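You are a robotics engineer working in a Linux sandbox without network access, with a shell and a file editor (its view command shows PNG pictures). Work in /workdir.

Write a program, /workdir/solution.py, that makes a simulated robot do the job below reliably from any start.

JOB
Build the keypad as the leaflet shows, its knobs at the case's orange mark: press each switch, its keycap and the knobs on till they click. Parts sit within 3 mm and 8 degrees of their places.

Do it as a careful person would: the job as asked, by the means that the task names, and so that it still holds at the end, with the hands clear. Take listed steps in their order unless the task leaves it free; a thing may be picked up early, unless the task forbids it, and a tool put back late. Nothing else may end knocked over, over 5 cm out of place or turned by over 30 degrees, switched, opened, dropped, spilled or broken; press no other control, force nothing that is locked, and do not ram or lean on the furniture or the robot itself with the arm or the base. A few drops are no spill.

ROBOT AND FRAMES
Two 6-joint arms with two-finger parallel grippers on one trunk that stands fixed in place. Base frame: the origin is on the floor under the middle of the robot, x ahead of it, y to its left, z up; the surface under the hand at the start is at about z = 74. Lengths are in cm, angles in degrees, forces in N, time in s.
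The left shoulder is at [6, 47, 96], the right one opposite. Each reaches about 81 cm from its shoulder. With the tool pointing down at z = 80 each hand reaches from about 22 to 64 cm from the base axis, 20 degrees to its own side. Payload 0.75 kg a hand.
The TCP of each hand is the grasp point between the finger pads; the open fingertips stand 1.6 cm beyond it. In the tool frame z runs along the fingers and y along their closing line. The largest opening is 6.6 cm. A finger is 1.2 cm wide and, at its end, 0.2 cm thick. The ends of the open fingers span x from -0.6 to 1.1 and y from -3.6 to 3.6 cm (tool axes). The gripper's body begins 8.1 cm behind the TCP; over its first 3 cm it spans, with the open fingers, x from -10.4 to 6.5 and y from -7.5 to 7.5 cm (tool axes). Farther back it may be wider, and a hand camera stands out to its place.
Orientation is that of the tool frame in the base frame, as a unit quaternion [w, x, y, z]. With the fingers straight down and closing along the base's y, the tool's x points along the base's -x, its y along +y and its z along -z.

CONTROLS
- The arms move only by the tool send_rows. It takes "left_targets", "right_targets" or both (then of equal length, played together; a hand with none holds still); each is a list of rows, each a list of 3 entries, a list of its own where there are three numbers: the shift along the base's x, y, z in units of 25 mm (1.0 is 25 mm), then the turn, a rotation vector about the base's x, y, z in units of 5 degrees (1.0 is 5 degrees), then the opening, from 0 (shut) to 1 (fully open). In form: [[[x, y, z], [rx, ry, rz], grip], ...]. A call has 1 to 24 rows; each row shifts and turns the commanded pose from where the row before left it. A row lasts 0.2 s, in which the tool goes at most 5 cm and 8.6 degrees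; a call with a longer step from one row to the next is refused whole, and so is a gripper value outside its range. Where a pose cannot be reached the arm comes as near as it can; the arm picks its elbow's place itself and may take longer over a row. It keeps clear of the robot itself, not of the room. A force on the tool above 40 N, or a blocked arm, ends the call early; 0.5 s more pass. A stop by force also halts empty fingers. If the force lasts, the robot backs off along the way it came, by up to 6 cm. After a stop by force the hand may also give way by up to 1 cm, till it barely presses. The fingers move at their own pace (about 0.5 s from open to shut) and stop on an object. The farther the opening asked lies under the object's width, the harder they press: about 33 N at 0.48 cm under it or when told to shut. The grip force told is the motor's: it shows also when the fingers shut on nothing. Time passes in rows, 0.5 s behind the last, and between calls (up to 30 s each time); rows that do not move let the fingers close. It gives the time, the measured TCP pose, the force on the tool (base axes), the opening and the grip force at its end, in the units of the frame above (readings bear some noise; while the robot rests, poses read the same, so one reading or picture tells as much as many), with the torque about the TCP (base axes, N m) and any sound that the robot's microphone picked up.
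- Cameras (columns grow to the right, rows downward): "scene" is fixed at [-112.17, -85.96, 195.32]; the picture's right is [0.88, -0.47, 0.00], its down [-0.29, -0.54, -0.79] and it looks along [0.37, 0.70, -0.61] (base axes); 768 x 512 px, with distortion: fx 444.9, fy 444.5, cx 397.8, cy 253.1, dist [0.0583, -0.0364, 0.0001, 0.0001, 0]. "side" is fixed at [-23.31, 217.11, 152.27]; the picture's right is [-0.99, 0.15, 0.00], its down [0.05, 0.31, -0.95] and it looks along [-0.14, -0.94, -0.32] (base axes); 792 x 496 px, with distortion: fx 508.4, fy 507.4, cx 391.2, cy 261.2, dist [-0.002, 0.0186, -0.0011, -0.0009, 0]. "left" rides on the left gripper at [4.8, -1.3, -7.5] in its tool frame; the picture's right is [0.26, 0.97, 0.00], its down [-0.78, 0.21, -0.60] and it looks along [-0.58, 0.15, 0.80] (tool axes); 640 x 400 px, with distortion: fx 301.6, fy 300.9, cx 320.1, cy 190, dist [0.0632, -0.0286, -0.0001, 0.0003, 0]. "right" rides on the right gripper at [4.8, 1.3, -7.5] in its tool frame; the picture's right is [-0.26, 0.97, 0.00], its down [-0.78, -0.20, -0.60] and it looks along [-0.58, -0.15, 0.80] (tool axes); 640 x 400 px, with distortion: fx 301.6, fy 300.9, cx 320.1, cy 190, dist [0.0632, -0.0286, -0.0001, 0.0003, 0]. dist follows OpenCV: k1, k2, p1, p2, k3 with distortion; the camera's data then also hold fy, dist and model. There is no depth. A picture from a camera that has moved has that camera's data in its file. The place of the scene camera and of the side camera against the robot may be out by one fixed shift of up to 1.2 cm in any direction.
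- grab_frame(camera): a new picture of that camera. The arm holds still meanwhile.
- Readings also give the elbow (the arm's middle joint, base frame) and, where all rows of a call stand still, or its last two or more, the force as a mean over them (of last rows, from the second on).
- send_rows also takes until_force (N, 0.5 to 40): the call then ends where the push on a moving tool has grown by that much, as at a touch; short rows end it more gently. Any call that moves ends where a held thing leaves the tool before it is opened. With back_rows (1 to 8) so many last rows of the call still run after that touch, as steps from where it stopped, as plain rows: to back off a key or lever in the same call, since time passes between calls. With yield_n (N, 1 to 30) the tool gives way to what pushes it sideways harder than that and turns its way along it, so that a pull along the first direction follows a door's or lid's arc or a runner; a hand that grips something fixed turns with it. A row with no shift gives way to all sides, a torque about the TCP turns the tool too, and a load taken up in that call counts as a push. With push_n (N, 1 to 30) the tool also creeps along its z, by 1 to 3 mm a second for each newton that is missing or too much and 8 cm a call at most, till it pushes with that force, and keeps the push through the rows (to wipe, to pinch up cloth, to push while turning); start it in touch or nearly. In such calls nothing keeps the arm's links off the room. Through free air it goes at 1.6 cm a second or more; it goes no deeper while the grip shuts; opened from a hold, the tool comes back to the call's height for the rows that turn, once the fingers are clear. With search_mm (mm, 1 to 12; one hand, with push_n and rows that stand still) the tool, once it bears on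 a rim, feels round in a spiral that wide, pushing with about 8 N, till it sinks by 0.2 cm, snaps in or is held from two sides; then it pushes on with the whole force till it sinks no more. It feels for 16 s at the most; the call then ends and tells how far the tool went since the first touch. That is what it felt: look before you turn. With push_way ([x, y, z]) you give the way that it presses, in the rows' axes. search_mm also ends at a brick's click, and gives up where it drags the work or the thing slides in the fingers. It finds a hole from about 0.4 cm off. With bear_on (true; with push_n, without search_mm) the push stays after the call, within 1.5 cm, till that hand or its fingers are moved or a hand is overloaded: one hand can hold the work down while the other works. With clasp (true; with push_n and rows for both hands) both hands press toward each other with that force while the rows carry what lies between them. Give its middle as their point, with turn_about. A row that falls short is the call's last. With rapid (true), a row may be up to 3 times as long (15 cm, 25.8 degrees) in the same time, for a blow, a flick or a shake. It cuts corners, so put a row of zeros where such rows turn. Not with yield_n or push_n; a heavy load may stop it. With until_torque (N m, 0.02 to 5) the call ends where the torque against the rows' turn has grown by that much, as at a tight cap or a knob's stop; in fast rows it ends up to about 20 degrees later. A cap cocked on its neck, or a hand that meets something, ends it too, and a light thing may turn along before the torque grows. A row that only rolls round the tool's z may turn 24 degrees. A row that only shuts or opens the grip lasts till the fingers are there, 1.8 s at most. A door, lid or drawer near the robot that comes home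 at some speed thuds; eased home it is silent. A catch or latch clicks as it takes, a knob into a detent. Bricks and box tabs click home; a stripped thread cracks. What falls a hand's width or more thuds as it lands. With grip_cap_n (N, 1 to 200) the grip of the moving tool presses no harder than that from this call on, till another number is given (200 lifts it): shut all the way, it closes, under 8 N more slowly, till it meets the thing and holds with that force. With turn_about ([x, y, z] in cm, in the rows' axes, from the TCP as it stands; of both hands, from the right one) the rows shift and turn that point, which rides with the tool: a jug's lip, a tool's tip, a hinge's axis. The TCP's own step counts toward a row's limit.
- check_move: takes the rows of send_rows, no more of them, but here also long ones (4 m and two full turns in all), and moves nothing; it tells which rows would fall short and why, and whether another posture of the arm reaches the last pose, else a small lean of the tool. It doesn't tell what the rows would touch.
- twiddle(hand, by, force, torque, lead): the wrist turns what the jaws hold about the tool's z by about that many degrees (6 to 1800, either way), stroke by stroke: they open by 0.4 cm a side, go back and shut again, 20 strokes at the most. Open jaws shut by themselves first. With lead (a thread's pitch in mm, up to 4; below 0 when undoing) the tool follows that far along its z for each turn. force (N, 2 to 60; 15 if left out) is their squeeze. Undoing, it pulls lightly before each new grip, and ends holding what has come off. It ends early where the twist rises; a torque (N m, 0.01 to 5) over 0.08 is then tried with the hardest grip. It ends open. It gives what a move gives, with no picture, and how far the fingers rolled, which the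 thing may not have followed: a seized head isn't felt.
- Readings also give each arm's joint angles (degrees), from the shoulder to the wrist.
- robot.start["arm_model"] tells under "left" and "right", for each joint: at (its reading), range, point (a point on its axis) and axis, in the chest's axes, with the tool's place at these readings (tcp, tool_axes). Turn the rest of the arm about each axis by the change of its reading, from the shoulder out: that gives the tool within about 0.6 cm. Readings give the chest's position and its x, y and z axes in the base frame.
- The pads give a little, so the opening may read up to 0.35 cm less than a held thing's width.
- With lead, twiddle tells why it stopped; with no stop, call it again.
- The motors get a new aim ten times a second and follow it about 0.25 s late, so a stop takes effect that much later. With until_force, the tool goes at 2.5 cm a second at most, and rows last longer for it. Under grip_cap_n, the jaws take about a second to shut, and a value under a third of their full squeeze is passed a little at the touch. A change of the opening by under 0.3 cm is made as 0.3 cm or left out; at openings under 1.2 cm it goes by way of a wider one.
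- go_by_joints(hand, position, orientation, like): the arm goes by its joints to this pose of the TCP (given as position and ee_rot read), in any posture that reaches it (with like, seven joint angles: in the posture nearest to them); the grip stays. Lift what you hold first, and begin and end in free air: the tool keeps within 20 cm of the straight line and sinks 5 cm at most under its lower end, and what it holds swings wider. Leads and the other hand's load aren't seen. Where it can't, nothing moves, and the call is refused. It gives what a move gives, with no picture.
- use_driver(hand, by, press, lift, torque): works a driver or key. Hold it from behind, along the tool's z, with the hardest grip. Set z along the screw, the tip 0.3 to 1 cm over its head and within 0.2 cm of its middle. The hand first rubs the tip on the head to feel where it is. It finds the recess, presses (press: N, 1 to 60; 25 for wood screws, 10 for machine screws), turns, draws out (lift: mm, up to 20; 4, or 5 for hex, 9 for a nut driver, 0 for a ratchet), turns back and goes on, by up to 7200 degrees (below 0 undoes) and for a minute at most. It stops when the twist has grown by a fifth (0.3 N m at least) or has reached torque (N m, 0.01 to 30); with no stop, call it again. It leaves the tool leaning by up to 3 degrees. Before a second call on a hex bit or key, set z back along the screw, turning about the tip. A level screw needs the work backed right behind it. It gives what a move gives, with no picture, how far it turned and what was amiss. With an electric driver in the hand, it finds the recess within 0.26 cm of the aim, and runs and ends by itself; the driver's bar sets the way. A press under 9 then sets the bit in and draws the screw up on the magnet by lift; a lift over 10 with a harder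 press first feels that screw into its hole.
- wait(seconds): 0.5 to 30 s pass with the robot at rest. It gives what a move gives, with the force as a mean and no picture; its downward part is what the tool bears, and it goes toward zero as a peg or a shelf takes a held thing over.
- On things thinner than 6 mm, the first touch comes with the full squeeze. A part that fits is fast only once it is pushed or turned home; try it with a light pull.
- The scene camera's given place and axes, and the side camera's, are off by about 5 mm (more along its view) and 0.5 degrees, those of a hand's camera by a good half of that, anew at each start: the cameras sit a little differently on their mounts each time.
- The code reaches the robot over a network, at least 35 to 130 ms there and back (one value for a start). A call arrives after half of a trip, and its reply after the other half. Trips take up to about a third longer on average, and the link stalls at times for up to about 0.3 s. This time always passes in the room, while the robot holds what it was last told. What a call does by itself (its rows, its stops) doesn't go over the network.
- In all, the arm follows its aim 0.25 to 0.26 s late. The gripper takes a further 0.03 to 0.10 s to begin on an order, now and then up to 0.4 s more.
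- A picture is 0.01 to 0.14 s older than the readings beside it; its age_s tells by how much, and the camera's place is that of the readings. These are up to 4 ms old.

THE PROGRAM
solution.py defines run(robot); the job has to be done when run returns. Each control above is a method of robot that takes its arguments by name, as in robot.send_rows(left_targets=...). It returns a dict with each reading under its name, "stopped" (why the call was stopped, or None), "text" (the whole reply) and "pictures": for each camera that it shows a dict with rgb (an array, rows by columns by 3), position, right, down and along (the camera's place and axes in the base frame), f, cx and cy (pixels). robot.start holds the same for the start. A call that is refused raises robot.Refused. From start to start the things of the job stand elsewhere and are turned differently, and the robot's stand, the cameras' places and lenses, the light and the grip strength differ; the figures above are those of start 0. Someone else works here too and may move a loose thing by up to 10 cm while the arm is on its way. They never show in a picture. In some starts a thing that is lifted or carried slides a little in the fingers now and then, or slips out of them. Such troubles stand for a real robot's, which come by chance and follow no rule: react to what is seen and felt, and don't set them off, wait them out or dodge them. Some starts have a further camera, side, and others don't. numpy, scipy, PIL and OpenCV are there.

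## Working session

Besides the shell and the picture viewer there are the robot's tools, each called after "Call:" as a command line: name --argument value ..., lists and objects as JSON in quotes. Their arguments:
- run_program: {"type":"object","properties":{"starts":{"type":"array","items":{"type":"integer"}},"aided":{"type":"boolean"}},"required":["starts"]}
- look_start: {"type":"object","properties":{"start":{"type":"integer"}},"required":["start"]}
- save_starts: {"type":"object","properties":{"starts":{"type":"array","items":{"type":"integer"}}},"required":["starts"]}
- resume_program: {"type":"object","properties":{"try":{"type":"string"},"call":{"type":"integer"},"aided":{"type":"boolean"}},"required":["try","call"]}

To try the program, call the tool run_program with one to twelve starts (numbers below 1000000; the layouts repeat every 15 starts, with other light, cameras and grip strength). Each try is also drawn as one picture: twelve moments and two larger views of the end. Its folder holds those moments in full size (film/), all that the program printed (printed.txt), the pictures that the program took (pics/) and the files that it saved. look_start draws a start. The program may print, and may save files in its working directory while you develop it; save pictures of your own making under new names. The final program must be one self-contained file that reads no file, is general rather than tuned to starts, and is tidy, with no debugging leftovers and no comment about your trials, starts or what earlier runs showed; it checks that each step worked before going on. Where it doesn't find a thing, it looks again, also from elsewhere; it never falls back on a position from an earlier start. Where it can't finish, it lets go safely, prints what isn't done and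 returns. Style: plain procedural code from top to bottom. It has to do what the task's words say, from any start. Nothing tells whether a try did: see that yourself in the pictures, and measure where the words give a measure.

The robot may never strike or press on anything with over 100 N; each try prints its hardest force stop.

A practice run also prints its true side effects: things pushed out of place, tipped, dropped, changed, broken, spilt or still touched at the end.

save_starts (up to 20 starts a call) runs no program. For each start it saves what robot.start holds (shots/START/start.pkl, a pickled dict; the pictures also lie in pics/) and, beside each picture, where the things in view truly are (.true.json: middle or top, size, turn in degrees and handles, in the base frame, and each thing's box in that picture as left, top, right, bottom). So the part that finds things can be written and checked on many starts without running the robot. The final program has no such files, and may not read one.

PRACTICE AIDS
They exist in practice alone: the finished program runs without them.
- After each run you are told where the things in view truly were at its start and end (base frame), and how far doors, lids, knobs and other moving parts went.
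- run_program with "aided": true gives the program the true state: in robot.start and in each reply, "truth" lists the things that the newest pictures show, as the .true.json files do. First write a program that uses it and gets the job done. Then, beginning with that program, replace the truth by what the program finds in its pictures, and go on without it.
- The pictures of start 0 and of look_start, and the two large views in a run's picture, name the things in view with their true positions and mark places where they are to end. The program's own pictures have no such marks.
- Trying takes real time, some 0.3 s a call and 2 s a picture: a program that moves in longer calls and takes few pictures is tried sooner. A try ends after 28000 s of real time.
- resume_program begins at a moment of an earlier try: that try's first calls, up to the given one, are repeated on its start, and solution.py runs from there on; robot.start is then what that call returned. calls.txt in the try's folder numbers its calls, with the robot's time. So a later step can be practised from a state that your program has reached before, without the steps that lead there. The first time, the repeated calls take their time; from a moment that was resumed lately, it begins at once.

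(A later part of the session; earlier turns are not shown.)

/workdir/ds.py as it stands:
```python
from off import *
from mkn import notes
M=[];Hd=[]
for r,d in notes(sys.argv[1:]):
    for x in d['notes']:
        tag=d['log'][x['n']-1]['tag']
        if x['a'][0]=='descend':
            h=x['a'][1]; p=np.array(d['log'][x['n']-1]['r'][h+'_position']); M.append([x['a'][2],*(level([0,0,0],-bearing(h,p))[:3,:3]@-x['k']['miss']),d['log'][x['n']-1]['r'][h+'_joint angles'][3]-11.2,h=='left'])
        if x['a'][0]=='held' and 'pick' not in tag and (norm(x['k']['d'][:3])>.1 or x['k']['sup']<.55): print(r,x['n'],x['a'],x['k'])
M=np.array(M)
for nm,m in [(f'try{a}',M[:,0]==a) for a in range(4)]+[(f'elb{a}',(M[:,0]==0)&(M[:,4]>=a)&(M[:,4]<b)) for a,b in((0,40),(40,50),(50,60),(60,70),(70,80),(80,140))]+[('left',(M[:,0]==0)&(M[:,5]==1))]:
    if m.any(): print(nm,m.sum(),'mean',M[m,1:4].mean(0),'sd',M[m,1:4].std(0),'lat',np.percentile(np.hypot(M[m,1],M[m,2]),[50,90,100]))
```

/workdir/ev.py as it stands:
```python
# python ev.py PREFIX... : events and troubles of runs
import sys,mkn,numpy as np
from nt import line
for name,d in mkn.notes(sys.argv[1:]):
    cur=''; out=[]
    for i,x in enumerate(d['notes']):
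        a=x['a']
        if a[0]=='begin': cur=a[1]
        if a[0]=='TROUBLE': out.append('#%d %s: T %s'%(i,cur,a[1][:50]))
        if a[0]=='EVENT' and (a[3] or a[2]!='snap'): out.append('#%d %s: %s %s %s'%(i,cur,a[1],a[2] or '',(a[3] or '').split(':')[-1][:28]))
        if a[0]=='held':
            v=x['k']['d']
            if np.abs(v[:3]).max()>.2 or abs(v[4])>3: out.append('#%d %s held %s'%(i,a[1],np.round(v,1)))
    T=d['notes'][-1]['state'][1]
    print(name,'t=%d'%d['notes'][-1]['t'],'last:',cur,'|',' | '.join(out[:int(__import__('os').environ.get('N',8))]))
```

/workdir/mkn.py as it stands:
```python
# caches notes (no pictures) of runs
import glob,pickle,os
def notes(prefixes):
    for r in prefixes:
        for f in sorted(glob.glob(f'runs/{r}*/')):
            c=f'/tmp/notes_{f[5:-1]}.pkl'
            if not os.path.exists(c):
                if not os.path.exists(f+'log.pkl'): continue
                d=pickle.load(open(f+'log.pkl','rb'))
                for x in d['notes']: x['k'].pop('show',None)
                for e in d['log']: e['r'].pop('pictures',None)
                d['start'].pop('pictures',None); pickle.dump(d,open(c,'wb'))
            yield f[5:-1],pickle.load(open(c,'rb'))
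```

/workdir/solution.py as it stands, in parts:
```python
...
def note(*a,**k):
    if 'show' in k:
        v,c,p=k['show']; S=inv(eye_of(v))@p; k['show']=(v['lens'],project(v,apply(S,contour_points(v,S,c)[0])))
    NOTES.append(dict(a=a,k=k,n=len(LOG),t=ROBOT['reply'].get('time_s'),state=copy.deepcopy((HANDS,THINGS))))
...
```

Call:
run_program --starts '[75,76,78,79,81,82,84,85,87,88,89,97]' --aided true

```text
start 75: the program ran to its end; ended at 1180 s after 735 calls; force stops 0; side effects: none; picture: runs/045_start75/film.png
truly, at the start (base frame, cm): keypad case middle [50.3, 6.7, 75.1], turned -123.0 degrees; keypad board middle [42.5, 31.4, 76.7], turned -112.0 degrees; switch plate middle [50.0, 28.4, 76.0], turned -112.0 degrees; red key switch middle [60.4, -20.0, 75.6], turned -95.0 degrees; yellow key switch middle [61.3, -9.3, 75.6], turned -95.0 degrees; green key switch middle [60.1, -23.6, 75.6], turned -95.0 degrees; blue key switch middle [61.0, -12.9, 75.6], turned -95.0 degrees; purple key switch middle [60.7, -16.4, 75.6], turned -95.0 degrees; red keycap middle [47.4, -10.3, 74.5], turned 129.0 degrees; yellow keycap middle [51.5, -11.9, 74.5], turned 167.0 degrees; green keycap middle [53.9, -6.9, 74.5], turned -24.0 degrees; blue keycap middle [54.3, -23.0, 74.5], turned 54.0 degrees; purple keycap middle [45.8, -17.0, 74.5], turned -3.0 degrees; brass knob middle [34.6, -15.3, 74.8], turned -86.0 degrees; brass knob middle [36.2, -21.8, 74.8], turned -85.0 degrees; switch holder middle [60.7, -16.4, 74.4], turned -95.0 degrees
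truly, at the end (base frame, cm): keypad case middle [33.0, -2.2, 75.1], turned -41.0 degrees; keypad board middle [32.9, -2.2, 76.4], turned -41.0 degrees; switch plate middle [32.9, -2.2, 75.9], turned -41.0 degrees; red key switch middle [27.3, 2.7, 76.4], turned 49.0 degrees; yellow key switch middle [29.0, 1.2, 76.4], turned 49.0 degrees; green key switch middle [30.7, -0.2, 76.4], turned 49.0 degrees; blue key switch middle [32.3, -1.6, 76.4], turned 49.0 degrees; purple key switch middle [34.0, -3.1, 76.4], turned 48.0 degrees; red keycap middle [27.3, 2.7, 77.5], turned -131.0 degrees; yellow keycap middle [29.0, 1.2, 77.5], turned -131.0 degrees; green keycap middle [30.7, -0.2, 77.5], turned 49.0 degrees; blue keycap middle [32.3, -1.6, 77.5], turned 139.0 degrees; purple keycap middle [34.0, -3.1, 77.5], turned 139.0 degrees; brass knob middle [38.5, -7.0, 77.2], turned -171.0 degrees; brass knob middle [36.3, -5.0, 77.2], turned -171.0 degrees; plate rest middle [46.2, 29.8, 74.9], turned -112.0 degrees
The keypad is built.
{} 442

start 76: the program ran to its end; ended at 1241 s after 748 calls; force stops 0; side effects: none; picture: runs/045_start76/film.png
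truly, at the start (base frame, cm): keypad case middle [55.5, 2.9, 75.1], turned -140.0 degrees; keypad board middle [56.4, 24.7, 76.7], turned -84.0 degrees; switch plate middle [64.3, 25.5, 76.0], turned -84.0 degrees; red key switch middle [57.1, -30.3, 75.6], turned -102.0 degrees; yellow key switch middle [59.3, -19.7, 75.6], turned -102.0 degrees; green key switch middle [56.4, -33.8, 75.6], turned -102.0 degrees; blue key switch middle [58.6, -23.2, 75.6], turned -102.0 degrees; purple key switch middle [57.9, -26.8, 75.6], turned -102.0 degrees; red keycap middle [57.8, -12.5, 74.5], turned 160.0 degrees; yellow keycap middle [45.5, -19.6, 74.5], turned -68.0 degrees; green keycap middle [52.5, -10.1, 74.5], turned -111.0 degrees; blue keycap middle [36.3, -33.1, 74.5], turned 96.0 degrees; purple keycap middle [42.7, -25.4, 74.5], turned -96.0 degrees; brass knob middle [30.7, -15.4, 74.8], turned -44.0 degrees; brass knob middle [47.1, -26.3, 74.8], turned 28.0 degrees; switch holder middle [57.9, -26.8, 74.4], turned -102.0 degrees
truly, at the end (base frame, cm): keypad case middle [35.5, -6.2, 75.1], turned -47.0 degrees; keypad board middle [35.5, -6.2, 76.4], turned -47.0 degrees; switch plate middle [35.5, -6.2, 75.9], turned -47.0 degrees; red key switch middle [30.5, -0.8, 76.4], turned 43.0 degrees; yellow key switch middle [32.0, -2.4, 76.4], turned 43.0 degrees; green key switch middle [33.5, -4.0, 76.4], turned 43.0 degrees; blue key switch middle [35.0, -5.6, 76.4], turned 43.0 degrees; purple key switch middle [36.5, -7.2, 76.4], turned -137.0 degrees; red keycap middle [30.5, -0.8, 77.5], turned -137.0 degrees; yellow keycap middle [32.0, -2.4, 77.5], turned -138.0 degrees; green keycap middle [33.5, -4.0, 77.5], turned -47.0 degrees; blue keycap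 middle [35.0, -5.6, 77.5], turned -138.0 degrees; purple keycap middle [36.5, -7.2, 77.5], turned -137.0 degrees; brass knob middle [38.5, -9.4, 77.2], turned -151.0 degrees; brass knob middle [40.6, -11.6, 77.2], turned -49.0 degrees; lithium cell middle [53.8, 62.3, 77.6], turned -90.0 degrees
The keypad is built.
{} 426

start 78: the program ran to its end; ended at 1210 s after 776 calls; force stops 0; side effects: none; picture: runs/045_start78/film.png
truly, at the start (base frame, cm): keypad case middle [50.0, 12.3, 75.1], turned -28.0 degrees; keypad board middle [36.4, 30.2, 76.7], turned -56.0 degrees; switch plate middle [43.0, 34.8, 76.0], turned -56.0 degrees; red key switch middle [60.2, -20.8, 75.6], turned -93.0 degrees; green key switch middle [60.0, -24.4, 75.6], turned -93.0 degrees; red keycap middle [47.4, -9.7, 74.5], turned 98.0 degrees; yellow keycap middle [44.8, -21.3, 74.5], turned 103.0 degrees; green keycap middle [58.2, 0.3, 74.5], turned 110.0 degrees; blue keycap middle [47.1, -16.8, 74.5], turned -82.0 degrees; purple keycap middle [39.8, -19.3, 74.5], turned -73.0 degrees; brass knob middle [47.2, -4.1, 74.8], turned -9.0 degrees; brass knob middle [38.9, -4.3, 74.8], turned -19.0 degrees; switch holder middle [60.4, -17.2, 74.4], turned -93.0 degrees; plate rest middle [39.7, 32.5, 74.9], turned -56.0 degrees
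truly, at the end (base frame, cm): keypad case middle [30.6, -3.5, 75.1], turned 67.0 degrees; keypad board middle [30.6, -3.5, 76.4], turned 67.0 degrees; switch plate middle [30.6, -3.5, 75.9], turned 67.0 degrees; blue key switch middle [30.3, -4.2, 76.4], turned 157.0 degrees; purple key switch middle [31.1, -2.2, 76.4], turned 157.0 degrees; red keycap middle [27.7, -10.3, 77.5], turned -22.0 degrees; yellow keycap middle [28.6, -8.3, 77.5], turned 157.0 degrees; green keycap middle [29.4, -6.2, 77.5], turned -23.0 degrees; blue keycap middle [30.3, -4.2, 77.5], turned 157.0 degrees; purple keycap middle [31.1, -2.2, 77.5], turned -23.0 degrees; brass knob middle [33.4, 3.4, 77.2], turned 12.0 degrees; brass knob middle [32.3, 0.6, 77.2], turned 149.0 degrees; plate rest middle [39.7, 32.5, 74.9], turned -56.0 degrees; gold thumb nut middle [46.0, 70.0, 74.6], turned -90.0 degrees; lithium cell middle [53.8, 67.3, 77.6], turned -90.0 degrees; lithium cell middle [59.2, 67.3, 77.6], turned -90.0 degrees
The keypad is built.
{} 426

start 79: the program ran to its end; ended at 1220 s after 749 calls; force stops 0; side effects: none; picture: runs/045_start79/film.png
truly, at the start (base frame, cm): keypad case middle [53.2, 1.1, 75.1], turned -19.0 degrees; keypad board middle [48.3, 23.0, 76.7], turned -123.0 degrees; switch plate middle [55.0, 18.7, 76.0], turned -123.0 degrees; red key switch middle [59.7, -30.2, 75.6], turned -117.0 degrees; yellow key switch middle [64.5, -20.6, 75.6], turned -117.0 degrees; green key switch middle [58.1, -33.4, 75.6], turned -117.0 degrees; blue key switch middle [62.9, -23.8, 75.6], turned -117.0 degrees; purple key switch middle [61.3, -27.0, 75.6], turned -117.0 degrees; red keycap middle [48.5, -16.0, 74.5], turned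 -86.0 degrees; yellow keycap middle [35.3, -28.2, 74.5], turned 108.0 degrees; green keycap middle [48.0, -9.1, 74.5], turned 176.0 degrees; blue keycap middle [41.8, -38.0, 74.5], turned -159.0 degrees; purple keycap middle [43.2, -31.1, 74.5], turned -116.0 degrees; brass knob middle [48.4, -22.3, 74.8], turned -108.0 degrees; brass knob middle [41.7, -26.6, 74.8], turned -143.0 degrees; plate rest middle [51.6, 20.8, 74.9], turned -123.0 degrees
truly, at the end (base frame, cm): keypad case middle [35.3, 1.6, 75.1], turned -30.0 degrees; keypad board middle [35.3, 1.6, 76.4], turned -30.0 degrees; switch plate middle [35.3, 1.6, 75.9], turned -30.0 degrees; red key switch middle [28.9, 5.3, 76.4], turned -31.0 degrees; yellow key switch middle [30.8, 4.2, 76.4], turned -30.0 degrees; green key switch middle [32.7, 3.1, 76.4], turned 60.0 degrees; blue key switch middle [34.6, 2.0, 76.4], turned -30.0 degrees; purple key switch middle [36.5, 0.9, 76.4], turned -120.0 degrees; red keycap middle [28.9, 5.3, 77.5], turned 60.0 degrees; yellow keycap middle [30.8, 4.2, 77.5], turned 60.0 degrees; green keycap middle [32.7, 3.1, 77.5], turned -120.0 degrees; blue keycap middle [34.6, 2.0, 77.5], turned 150.0 degrees; purple keycap middle [36.5, 0.9, 77.5], turned 150.0 degrees; brass knob middle [39.1, -0.6, 77.2], turned 89.0 degrees; brass knob middle [41.7, -2.2, 77.2], turned -23.0 degrees; gold thumb nut middle [46.0, 60.0, 74.6], turned -90.0 degrees
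The keypad is built.
{} 440

start 81: the program ran to its end; ended at 1620 s after 930 calls; force stops 0; side effects: none; picture: runs/045_start81/film.png
truly, at the start (base frame, cm): keypad case middle [46.5, 6.2, 75.1], turned -163.0 degrees; keypad board middle [56.0, 30.6, 76.7], turned -78.0 degrees; switch plate middle [63.8, 32.3, 76.0], turned -78.0 degrees; red key switch middle [64.5, -17.9, 75.6], turned -81.0 degrees; yellow key switch middle [62.9, -7.2, 75.6], turned -81.0 degrees; green key switch middle [65.1, -21.5, 75.6], turned -81.0 degrees; blue key switch middle [63.4, -10.8, 75.6], turned -81.0 degrees; purple key switch middle [64.0, -14.4, 75.6], turned -81.0 degrees; red keycap middle [37.6, -2.6, 74.5], turned -147.0 degrees; yellow keycap middle [58.4, -22.3, 74.5], turned -105.0 degrees; green keycap middle [42.8, -5.6, 74.5], turned 73.0 degrees; blue keycap middle [47.4, -34.5, 74.5], turned -75.0 degrees; purple keycap middle [46.9, -11.0, 74.5], turned 8.0 degrees; brass knob middle [29.9, -2.7, 74.8], turned -69.0 degrees; brass knob middle [55.9, -6.7, 74.8], turned -114.0 degrees; switch holder middle [64.0, -14.4, 74.4], turned -81.0 degrees
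truly, at the end (base frame, cm): keypad case middle [28.8, 12.1, 75.1], turned 103.0 degrees; keypad board middle [28.8, 12.0, 76.4], turned 103.0 degrees; switch plate middle [28.8, 12.0, 75.9], turned 102.0 degrees; purple key switch middle [28.5, 13.4, 76.4], turned 13.0 degrees; red keycap middle [30.4, 4.8, 77.5], turned -78.0 degrees; yellow keycap middle [30.0, 7.0, 77.5], turned 12.0 degrees; green keycap middle [29.5, 9.1, 77.5], turned -78.0 degrees; blue keycap middle [29.0, 11.3, 77.5], turned 102.0 degrees; purple keycap middle [28.5, 13.4, 77.5], turned 12.0 degrees; brass knob middle [27.2, 19.3, 77.2], turned 124.0 degrees; brass knob middle [27.9, 16.3, 77.2], turned -6.0 degrees; gold thumb nut middle [46.0, 70.0, 74.6], turned -90.0 degrees; lithium cell middle [53.8, 67.3, 77.6], turned -90.0 degrees; plate rest middle [59.9, 31.4, 74.9], turned -78.0 degrees; lithium cell middle [59.2, 67.3, 77.6], turned -90.0 degrees; lithium cell middle [53.8, 72.5, 77.6], turned -90.0 degrees
The keypad is built.
{"the green cap isn't where it was": 1} 419

start 82: the program ran to its end; ended at 1530 s after 933 calls; force stops 0; side effects: none; picture: runs/045_start82/film.png
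truly, at the start (base frame, cm): keypad case middle [51.0, 18.0, 75.1], turned 89.0 degrees; keypad board middle [46.5, 42.3, 76.7], turned -97.0 degrees; switch plate middle [54.4, 41.4, 76.0], turned -97.0 degrees; red key switch middle [58.1, -2.1, 75.6], turned -96.0 degrees; yellow key switch middle [59.2, 8.6, 75.6], turned -96.0 degrees; green key switch middle [57.7, -5.7, 75.6], turned -96.0 degrees; blue key switch middle [58.9, 5.0, 75.6], turned -96.0 degrees; purple key switch middle [58.5, 1.4, 75.6], turned -96.0 degrees; red keycap middle [45.1, -2.9, 74.5], turned -95.0 degrees; yellow keycap middle [36.6, -9.8, 74.5], turned -40.0 degrees; green keycap middle [40.6, 4.8, 74.5], turned 72.0 degrees; blue keycap middle [53.4, -15.4, 74.5], turned 144.0 degrees; purple keycap middle [40.9, -6.4, 74.5], turned -128.0 degrees; brass knob middle [31.3, -3.7, 74.8], turned -163.0 degrees; brass knob middle [43.6, -10.5, 74.8], turned 12.0 degrees; switch holder middle [58.5, 1.4, 74.4], turned -96.0 degrees
truly, at the end (base frame, cm): keypad case middle [30.3, 12.3, 75.1], turned 102.0 degrees; keypad board middle [30.3, 12.3, 76.4], turned 102.0 degrees; switch plate middle [30.2, 12.3, 75.9], turned 102.0 degrees; red key switch middle [31.8, 5.0, 76.4], turned -79.0 degrees; yellow key switch middle [31.3, 7.2, 76.4], turned 12.0 degrees; green key switch middle [30.9, 9.3, 76.4], turned 11.0 degrees; blue key switch middle [30.4, 11.5, 76.4], turned 11.0 degrees; purple key switch middle [30.0, 13.6, 76.4], turned 12.0 degrees; red keycap middle [31.8, 5.0, 77.5], turned -78.0 degrees; yellow keycap middle [31.3, 7.2, 77.5], turned -78.0 degrees; green keycap middle [30.9, 9.3, 77.5], turned -168.0 degrees; blue keycap middle [30.4, 11.5, 77.5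], turned -168.0 degrees; purple keycap middle [30.0, 13.6, 77.5], turned 12.0 degrees; brass knob middle [29.4, 16.6, 77.2], turned -16.0 degrees; brass knob middle [28.7, 19.5, 77.2], turned -150.0 degrees; plate rest middle [50.4, 41.9, 74.9], turned -97.0 degrees
The keypad is built.
{} 421

start 84: the program ran to its end; ended at 1320 s after 824 calls; force stops 0; side effects: none; picture: runs/045_start84/film.png
truly, at the start (base frame, cm): keypad case middle [52.0, 4.7, 75.1], turned -131.0 degrees; keypad board middle [41.8, 28.7, 76.7], turned -93.0 degrees; switch plate middle [49.8, 28.3, 76.0], turned -93.0 degrees; red key switch middle [59.5, -25.1, 75.6], turned -90.0 degrees; yellow key switch middle [59.5, -14.3, 75.6], turned -90.0 degrees; green key switch middle [59.5, -28.7, 75.6], turned -90.0 degrees; blue key switch middle [59.5, -17.9, 75.6], turned -90.0 degrees; purple key switch middle [59.5, -21.5, 75.6], turned -90.0 degrees; red keycap middle [37.6, -12.3, 74.5], turned 46.0 degrees; yellow keycap middle [49.2, -22.4, 74.5], turned 158.0 degrees; green keycap middle [53.2, -12.6, 74.5], turned -9.0 degrees; blue keycap middle [43.8, -32.1, 74.5], turned -107.0 degrees; purple keycap middle [46.7, -7.9, 74.5], turned -127.0 degrees; brass knob middle [35.5, -2.7, 74.8], turned -130.0 degrees; brass knob middle [42.5, -12.3, 74.8], turned -166.0 degrees; switch holder middle [59.5, -21.5, 74.4], turned -90.0 degrees
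truly, at the end (base frame, cm): keypad case middle [32.9, -2.8, 75.1], turned 179.0 degrees; keypad board middle [32.9, -2.8, 76.4], turned 179.0 degrees; switch plate middle [32.9, -2.8, 75.9], turned 179.0 degrees; red key switch middle [40.3, -2.9, 76.4], turned -91.0 degrees; yellow key switch middle [38.1, -2.9, 76.4], turned -91.0 degrees; green key switch middle [35.9, -2.8, 76.4], turned -91.0 degrees; blue key switch middle [33.7, -2.8, 76.4], turned 89.0 degrees; purple key switch middle [31.5, -2.7, 76.4], turned 89.0 degrees; red keycap middle [40.3, -2.9, 77.5], turned 179.0 degrees; yellow keycap middle [38.1, -2.9, 77.5], turned 88.0 degrees; green keycap middle [35.9, -2.8, 77.5], turned -91.0 degrees; blue keycap middle [33.7, -2.8, 77.5], turned 88.0 degrees; purple keycap middle [31.5, -2.7, 77.5], turned -2.0 degrees; brass knob middle [28.5, -2.7, 77.2], turned -21.0 degrees; brass knob middle [25.5, -2.6, 77.2], turned -47.0 degrees; plate rest middle [45.8, 28.5, 74.9], turned -93.0 degrees
The keypad is built.
{} 437

start 85: the program ran to its end; ended at 1237 s after 762 calls; force stops 0; side effects: none; picture: runs/045_start85/film.png
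truly, at the start (base frame, cm): keypad case middle [46.3, 3.5, 75.1], turned 147.0 degrees; keypad board middle [52.1, 31.5, 76.7], turned -104.0 degrees; switch plate middle [59.9, 29.7, 76.0], turned -104.0 degrees; red key switch middle [62.5, -23.9, 75.6], turned -89.0 degrees; yellow key switch middle [62.2, -13.1, 75.6], turned -89.0 degrees; green key switch middle [62.5, -27.5, 75.6], turned -89.0 degrees; blue key switch middle [62.3, -16.7, 75.6], turned -89.0 degrees; purple key switch middle [62.4, -20.3, 75.6], turned -89.0 degrees; red keycap middle [56.6, -14.4, 74.5], turned -65.0 degrees; yellow keycap middle [49.5, -18.8, 74.5], turned -26.0 degrees; green keycap middle [47.2, -12.8, 74.5], turned -138.0 degrees; blue keycap middle [45.5, -31.8, 74.5], turned 161.0 degrees; purple keycap middle [51.1, -24.9, 74.5], turned 70.0 degrees; brass knob middle [56.9, -8.3, 74.8], turned -128.0 degrees; brass knob middle [44.9, -22.1, 74.8], turned 122.0 degrees; switch holder middle [62.4, -20.3, 74.4], turned -89.0 degrees
truly, at the end (base frame, cm): keypad case middle [34.5, -1.6, 75.1], turned 139.0 degrees; keypad board middle [34.5, -1.5, 76.4], turned 139.0 degrees; switch plate middle [34.5, -1.5, 75.9], turned 139.0 degrees; red keycap middle [40.1, -6.4, 77.5], turned 48.0 degrees; yellow keycap middle [38.4, -4.9, 77.5], turned 49.0 degrees; green keycap middle [36.7, -3.5, 77.5], turned -131.0 degrees; blue keycap middle [35.1, -2.0, 77.5], turned 49.0 degrees; purple keycap middle [33.4, -0.6, 77.5], turned 139.0 degrees; brass knob middle [31.1, 1.4, 77.2], turned -19.0 degrees; brass knob middle [28.9, 3.3, 77.2], turned 82.0 degrees; gold thumb nut middle [46.0, 65.0, 74.6], turned -90.0 degrees; lithium cell middle [53.8, 62.3, 77.6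], turned -90.0 degrees; plate rest middle [56.0, 30.6, 74.9], turned -104.0 degrees; lithium cell middle [53.8, 67.5, 77.6], turned -90.0 degrees; lithium cell middle [59.2, 62.3, 77.6], turned -90.0 degrees; cell block middle [56.5, 67.5, 74.8], turned -90.0 degrees
The keypad is built.
{} 412

start 87: the program ran to its end; ended at 1229 s after 781 calls; force stops 0; side effects: none; picture: runs/045_start87/film.png
truly, at the start (base frame, cm): keypad case middle [43.1, -1.0, 75.1], turned -7.0 degrees; keypad board middle [51.1, 21.1, 76.7], turned -100.0 degrees; switch plate middle [59.0, 19.8, 76.0], turned -100.0 degrees; red key switch middle [62.5, -24.2, 75.6], turned -97.0 degrees; yellow key switch middle [63.9, -13.5, 75.6], turned -97.0 degrees; green key switch middle [62.1, -27.8, 75.6], turned -97.0 degrees; blue key switch middle [63.4, -17.0, 75.6], turned -97.0 degrees; purple key switch middle [63.0, -20.6, 75.6], turned -97.0 degrees; red keycap middle [44.8, -25.1, 74.5], turned 114.0 degrees; yellow keycap middle [55.5, -21.1, 74.5], turned 42.0 degrees; green keycap middle [57.1, -8.1, 74.5], turned -134.0 degrees; blue keycap middle [56.3, -28.2, 74.5], turned 96.0 degrees; purple keycap middle [54.6, -14.2, 74.5], turned 3.0 degrees; brass knob middle [46.5, -18.7, 74.8], turned -127.0 degrees; brass knob middle [39.3, -22.6, 74.8], turned 84.0 degrees; switch holder middle [63.0, -20.6, 74.4], turned -97.0 degrees
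truly, at the end (base frame, cm): keypad case middle [36.7, -3.5, 75.1], turned -35.0 degrees; keypad board middle [36.6, -3.5, 76.4], turned -35.0 degrees; switch plate middle [36.6, -3.5, 75.9], turned -35.0 degrees; red key switch middle [30.6, 0.7, 76.4], turned 56.0 degrees; yellow key switch middle [32.4, -0.5, 76.4], turned 55.0 degrees; green key switch middle [34.2, -1.8, 76.4], turned 56.0 degrees; blue key switch middle [36.0, -3.0, 76.4], turned -125.0 degrees; purple key switch middle [37.8, -4.3, 76.4], turned -125.0 degrees; red keycap middle [30.6, 0.7, 77.5], turned 56.0 degrees; yellow keycap middle [32.4, -0.5, 77.5], turned -34.0 degrees; green keycap middle [34.2, -1.8, 77.5], turned -34.0 degrees; blue keycap middle [36.0, -3.0, 77.5], turned -124.0 degrees; purple keycap middle [37.8, -4.3, 77.5], turned -34.0 degrees; brass knob middle [42.7, -7.7, 77.2], turned -177.0 degrees; brass knob middle [40.3, -6.0, 77.2], turned -176.0 degrees; gold thumb nut middle [46.0, 60.0, 74.6], turned -90.0 degrees
The keypad is built.
{} 433

start 88: the program ran to its end; ended at 1628 s after 951 calls; force stops 0; side effects: none; picture: runs/045_start88/film.png
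truly, at the start (base frame, cm): keypad case middle [48.1, 13.2, 75.1], turned -157.0 degrees; keypad board middle [52.1, 35.1, 76.7], turned -83.0 degrees; switch plate middle [60.1, 36.0, 76.0], turned -83.0 degrees; red key switch middle [63.7, -23.3, 75.6], turned -80.0 degrees; green key switch middle [64.4, -26.9, 75.6], turned -80.0 degrees; purple key switch middle [63.1, -19.8, 75.6], turned -80.0 degrees; red keycap middle [46.5, -14.9, 74.5], turned -161.0 degrees; yellow keycap middle [51.8, -22.6, 74.5], turned 94.0 degrees; green keycap middle [57.1, 1.1, 74.5], turned 81.0 degrees; blue keycap middle [37.4, -26.7, 74.5], turned 109.0 degrees; purple keycap middle [56.5, -21.1, 74.5], turned -105.0 degrees; brass knob middle [40.1, -3.2, 74.8], turned 64.0 degrees; brass knob middle [36.1, -16.6, 74.8], turned 66.0 degrees; switch holder middle [63.1, -19.8, 74.4], turned -80.0 degrees; plate rest middle [56.1, 35.5, 74.9], turned -83.0 degrees
truly, at the end (base frame, cm): keypad case middle [31.3, 0.4, 75.1], turned -98.0 degrees; keypad board middle [31.3, 0.4, 76.4], turned -98.0 degrees; switch plate middle [31.3, 0.4, 75.9], turned -98.0 degrees; yellow key switch middle [32.1, 5.5, 76.4], turned -9.0 degrees; green key switch middle [31.7, 3.3, 76.4], turned -8.0 degrees; blue key switch middle [31.4, 1.2, 76.4], turned -9.0 degrees; purple key switch middle [31.1, -1.0, 76.4], turned -8.0 degrees; red keycap middle [32.4, 7.7, 77.5], turned 172.0 degrees; yellow keycap middle [32.1, 5.5, 77.5], turned 82.0 degrees; green keycap middle [31.7, 3.3, 77.5], turned -98.0 degrees; brass knob middle [30.3, -6.9, 77.2], turned 71.0 degrees; plate rest middle [56.1, 35.5, 74.9], turned -83.0 degrees; gold thumb nut middle [46.0, 70.0, 74.6], turned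 -90.0 degrees; lithium cell middle [53.8, 67.3, 77.6], turned -90.0 degrees; lithium cell middle [59.2, 67.3, 77.6], turned -90.0 degrees; lithium cell middle [53.8, 72.5, 77.6], turned -90.0 degrees
The keypad is built.
{'the fingers missed the yellow cap': 1, "the yellow cap isn't where it was": 1} 445

start 89: the program ran to its end; ended at 1376 s after 852 calls; force stops 0; side effects: none; picture: runs/045_start89/film.png
truly, at the start (base frame, cm): keypad case middle [50.3, 6.9, 75.1], turned -4.0 degrees; keypad board middle [49.5, 37.1, 76.7], turned -101.0 degrees; switch plate middle [57.4, 35.6, 76.0], turned -101.0 degrees; yellow key switch middle [56.9, -12.8, 75.6], turned -80.0 degrees; green key switch middle [59.3, -27.0, 75.6], turned -80.0 degrees; red keycap middle [43.3, -2.7, 74.5], turned -167.0 degrees; yellow keycap middle [43.8, -24.5, 74.5], turned 1.0 degrees; green keycap middle [52.7, -3.9, 74.5], turned 38.0 degrees; blue keycap middle [62.2, -35.4, 74.5], turned 27.0 degrees; purple keycap middle [50.2, -18.8, 74.5], turned 77.0 degrees; brass knob middle [49.5, -13.9, 74.8], turned 172.0 degrees; brass knob middle [40.9, -9.1, 74.8], turned 175.0 degrees; switch holder middle [58.1, -19.9, 74.4], turned -80.0 degrees
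truly, at the end (base frame, cm): keypad case middle [30.6, 0.5, 75.1], turned 92.0 degrees; keypad board middle [30.6, 0.5, 76.4], turned 92.0 degrees; switch plate middle [30.6, 0.5, 75.9], turned 92.0 degrees; green keycap middle [30.7, -2.5, 77.5], turned 91.0 degrees; purple keycap middle [30.6, 1.9, 77.5], turned -178.0 degrees; brass knob middle [30.5, 4.9, 77.2], turned -118.0 degrees; brass knob middle [30.4, 7.9, 77.2], turned 147.0 degrees; plate rest middle [53.4, 36.4, 74.9], turned -101.0 degrees; gold thumb nut middle [46.0, 70.0, 74.6], turned -90.0 degrees; lithium cell middle [53.8, 67.3, 77.6], turned -90.0 degrees; lithium cell middle [59.2, 67.3, 77.6], turned -90.0 degrees; lithium cell middle [53.8, 72.5, 77.6], turned -90.0 degrees; switch holder middle [57.7, -20.1, 74.4], turned -81.0 degrees; cell block middle [56.5, 72.5, 74.8], turned -90.0 degrees; lithium cell middle [59.2, 72.5, 77.6], turned -90.0 degrees; lithium cell middle [53.8, 77.7, 77.6], turned -90.0 degrees
The keypad is built.
{'the right hand was stopped': 1} 426

start 97: the program ran to its end; ended at 1319 s after 787 calls; force stops 0; side effects: none; picture: runs/045_start97/film.png
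truly, at the start (base frame, cm): keypad case middle [51.0, 18.0, 75.1], turned 89.0 degrees; keypad board middle [46.5, 42.3, 76.7], turned -97.0 degrees; switch plate middle [54.4, 41.4, 76.0], turned -97.0 degrees; red key switch middle [58.1, -2.1, 75.6], turned -96.0 degrees; yellow key switch middle [59.2, 8.6, 75.6], turned -96.0 degrees; green key switch middle [57.7, -5.7, 75.6], turned -96.0 degrees; blue key switch middle [58.8, 5.0, 75.6], turned -96.0 degrees; purple key switch middle [58.5, 1.4, 75.6], turned -96.0 degrees; red keycap middle [45.1, -2.9, 74.5], turned -95.0 degrees; yellow keycap middle [36.6, -9.8, 74.5], turned -40.0 degrees; green keycap middle [40.6, 4.8, 74.5], turned 72.0 degrees; blue keycap middle [53.4, -15.4, 74.5], turned 144.0 degrees; purple keycap middle [40.9, -6.4, 74.5], turned -128.0 degrees; brass knob middle [31.3, -3.7, 74.8], turned -163.0 degrees; brass knob middle [43.6, -10.5, 74.8], turned 12.0 degrees; plate rest middle [50.4, 41.9, 74.9], turned -97.0 degrees
truly, at the end (base frame, cm): keypad case middle [28.7, 10.4, 75.1], turned 102.0 degrees; keypad board middle [28.7, 10.3, 76.4], turned 102.0 degrees; switch plate middle [28.7, 10.4, 75.9], turned 102.0 degrees; purple key switch middle [28.4, 11.7, 76.4], turned 13.0 degrees; red keycap middle [30.2, 3.1, 77.5], turned -78.0 degrees; yellow keycap middle [29.8, 5.3, 77.5], turned -78.0 degrees; green keycap middle [29.3, 7.4, 77.5], turned -168.0 degrees; blue keycap middle [28.9, 9.6, 77.5], turned -168.0 degrees; purple keycap middle [28.4, 11.7, 77.5], turned 12.0 degrees; brass knob middle [27.2, 17.6, 77.2], turned -16.0 degrees; brass knob middle [27.8, 14.7, 77.2], turned 8.0 degrees; plate rest middle [50.4, 41.9, 74.9], turned -97.0 degrees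; lithium cell middle [53.8, 77.3, 77.6], turned -90.0 degrees; gold thumb nut middle [46.0, 80.0, 74.6], turned -90.0 degrees
The keypad is built.
{} 415
```

```bash
cd /workdir; N=10 python ev.py 045 | cut -c1-400; python ds.py 045 | tail -8
```

```text
045_start75 t=1174 last: outer knob | 
045_start76 t=1234 last: outer knob | #38 board held [ 0.1  0.  -0.3  0.2  4.4 -0.2]
045_start78 t=1203 last: outer knob | #169 green cap held [-0.3 -0.   0.  -0.  -0.   0.1]
045_start79 t=1212 last: outer knob | 
045_start81 t=1614 last: outer knob | #175 green cap: T the green cap isn't where it was
045_start82 t=1525 last: outer knob | #49 board held [-0.   0.  -0.2  0.1  3.  -0.1] | #62 plate held [ 0.  -0.  -0.3  0.  -0.   0. ]
045_start84 t=1313 last: outer knob | #51 board held [-0.  -0.  -0.2 -0.2  1.6 -0.2]
045_start85 t=1229 last: outer knob | 
045_start87 t=1222 last: outer knob | #51 plate held [ 0.1  0.  -0.3  0.   0.4 -0.1]
045_start88 t=1621 last: outer knob | #66 plate held [-0.1  0.  -0.2  0.   1.1  0. ] | #173 yellow cap: T the fingers missed the yellow cap | #176 yellow cap: T the yellow cap isn't where it was | #204 green cap held [-0.5 -0.   0.1 -0.2 -0.9 -0.3]
045_start89 t=1368 last: outer knob | #60 red switch: rise   the held thing left the too | #61 red switch: T the right hand was stopped
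045_start97 t=1313 last: outer knob | 
try3 4 mean [ 0.08  0.01 -0.03] sd [0.05 0.03 0.04] lat [0.07 0.14 0.16]
elb0 35 mean [-0.04  0.    0.01] sd [0.11 0.04 0.17] lat [0.08 0.22 0.31]
elb40 111 mean [-0.03  0.   -0.  ] sd [0.11 0.05 0.11] lat [0.08 0.21 0.41]
elb50 103 mean [ 0.   -0.    0.04] sd [0.09 0.04 0.13] lat [0.05 0.15 0.41]
elb60 74 mean [-0.03  0.    0.  ] sd [0.08 0.04 0.08] lat [0.06 0.17 0.29]
elb70 47 mean [-0.   -0.    0.02] sd [0.08 0.04 0.08] lat [0.06 0.14 0.26]
elb80 61 mean [0.01 0.01 0.03] sd [0.06 0.04 0.06] lat [0.05 0.11 0.28]
left 121 mean [-0.02  0.01  0.01] sd [0.09 0.04 0.13] lat [0.06 0.16 0.41]
```

View /workdir/runs/045_start89/film.png

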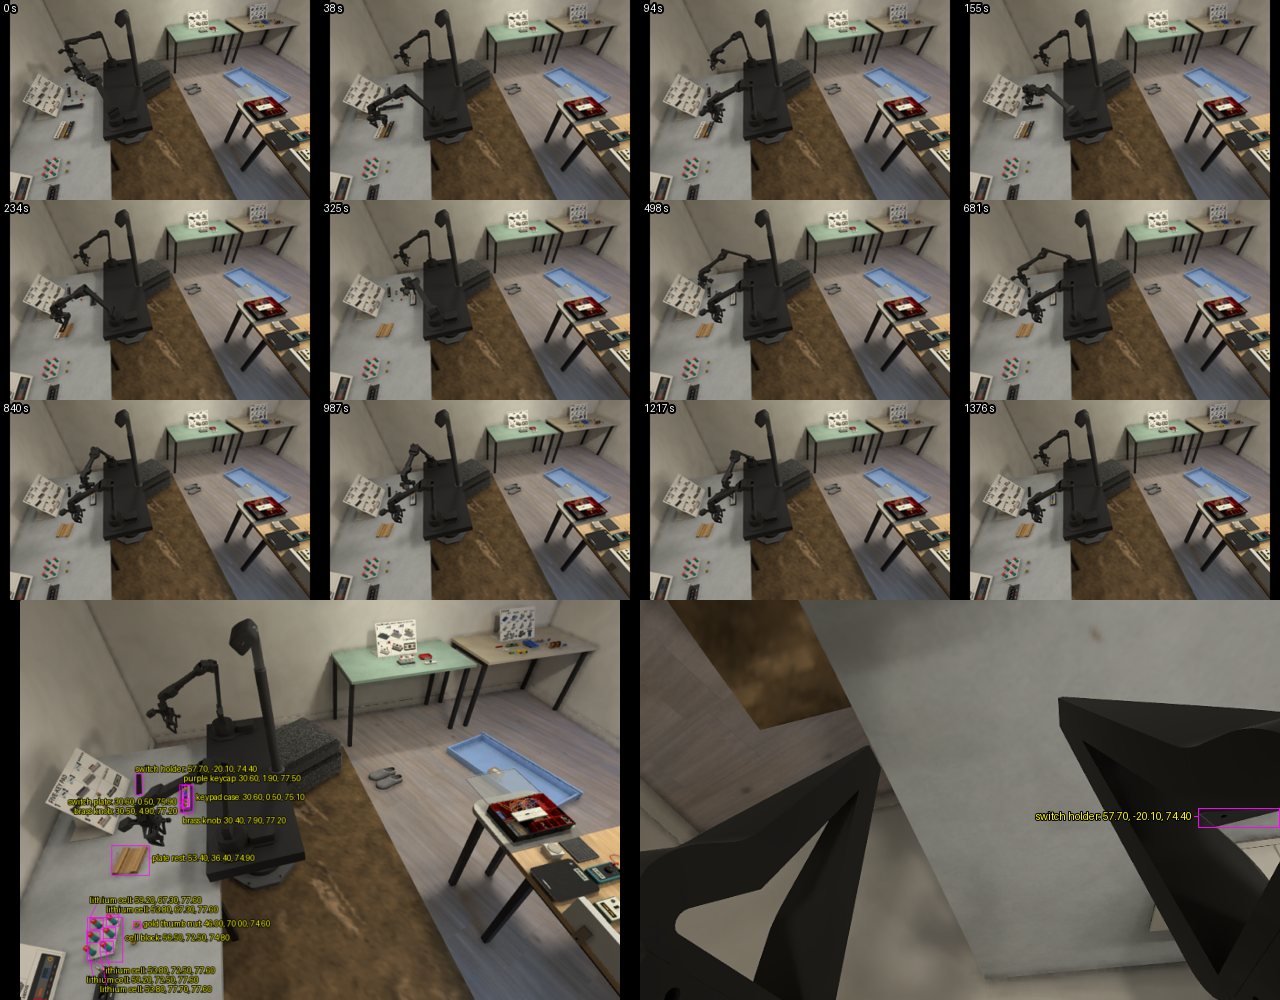

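```bash
cd /workdir && cp p?.py bak/ && python - <<'E'
import mkn,collections
C=collections.Counter()
for name,d in mkn.notes(['03','04']):
    cur=''
    for x in d['notes']:
        a=x['a']
        if a[0]=='begin': cur=a[1]
        if a[0]=='EVENT' and (a[3] or a[2]!='snap'): print(name,cur,a[1],a[2],(a[3] or '')[-40:])
E
cat > mkf <<'E'
cat p[0-9].py | grep -v '^ *note(' > solution.py
E
sh mkf; awk 'length>120 || / $/ {print FNR": "length}' solution.py | tr '\n' ' '; python -m pyflakes solution.py; python -m pycodestyle --max-line-length=120 solution.py | head; wc solution.py
```

```text
030_start37 board set_fingers None e commanded pose is now the measured one
030_start37 board rise None e commanded pose is now the measured one
030_start37 board rise None e commanded pose is now the measured one
030_start37 blue switch set_fingers None e commanded pose is now the measured one
033_start14 board rise None e commanded pose is now the measured one
033_start38 plate travel thud e commanded pose is now the measured one
034_start22 red switch set_fingers None e commanded pose is now the measured one
034_start36 green switch rise thud e commanded pose is now the measured one
038_start14  glide thud 
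040_start49 purple switch travel thud 
040_start49 purple switch drop purple switch 
040_start49 red cap travel thud 
040_start49 red cap drop red cap 
040_start49 inner knob travel thud 
040_start49 inner knob drop inner knob 
040_start55 red switch drop red switch 
040_start55 green switch drop green switch 
040_start55 blue switch drop blue switch 
040_start55 blue switch travel thud e commanded pose is now the measured one
040_start55 red cap drop red cap 
040_start55 yellow cap travel thud 
040_start55 yellow cap drop yellow cap 
040_start55 green cap drop green cap 
040_start55 inner knob drop inner knob 
042_start46 board travel thud 
042_start46 board drop board 
042_start46 plate drop plate 
042_start47 board travel thud 
042_start47 board drop board 
042_start47 plate travel thud 
042_start47 plate drop plate 
042_start48 board drop board 
042_start48 plate travel thud 
042_start48 plate drop plate 
042_start50 board drop board 
042_start50 plate travel thud 
042_start50 plate drop plate 
042_start56 board travel thud 
042_start56 board drop board 
042_start57 board travel thud 
042_start57 board drop board 
042_start57 plate drop plate 
043_start68 yellow switch rise None e commanded pose is now the measured one
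043_start68 purple switch travel thud e commanded pose is now the measured one
045_start89 red switch rise None e commanded pose is now the measured one
25: 124 157: 122 358: 122 361: 95 373: 122 610: 143 868: 124 895: 126 930: 127 932: 121 1008: 122 1043: 136 1089: 122 1145: 128 1197: 143 1202: 122 1208: 122 1236: 135 1392: 122 1464: 126  1543  9613 74890 solution.py
python3.13: No module named pyflakes
python3.13: No module named pycodestyle
```

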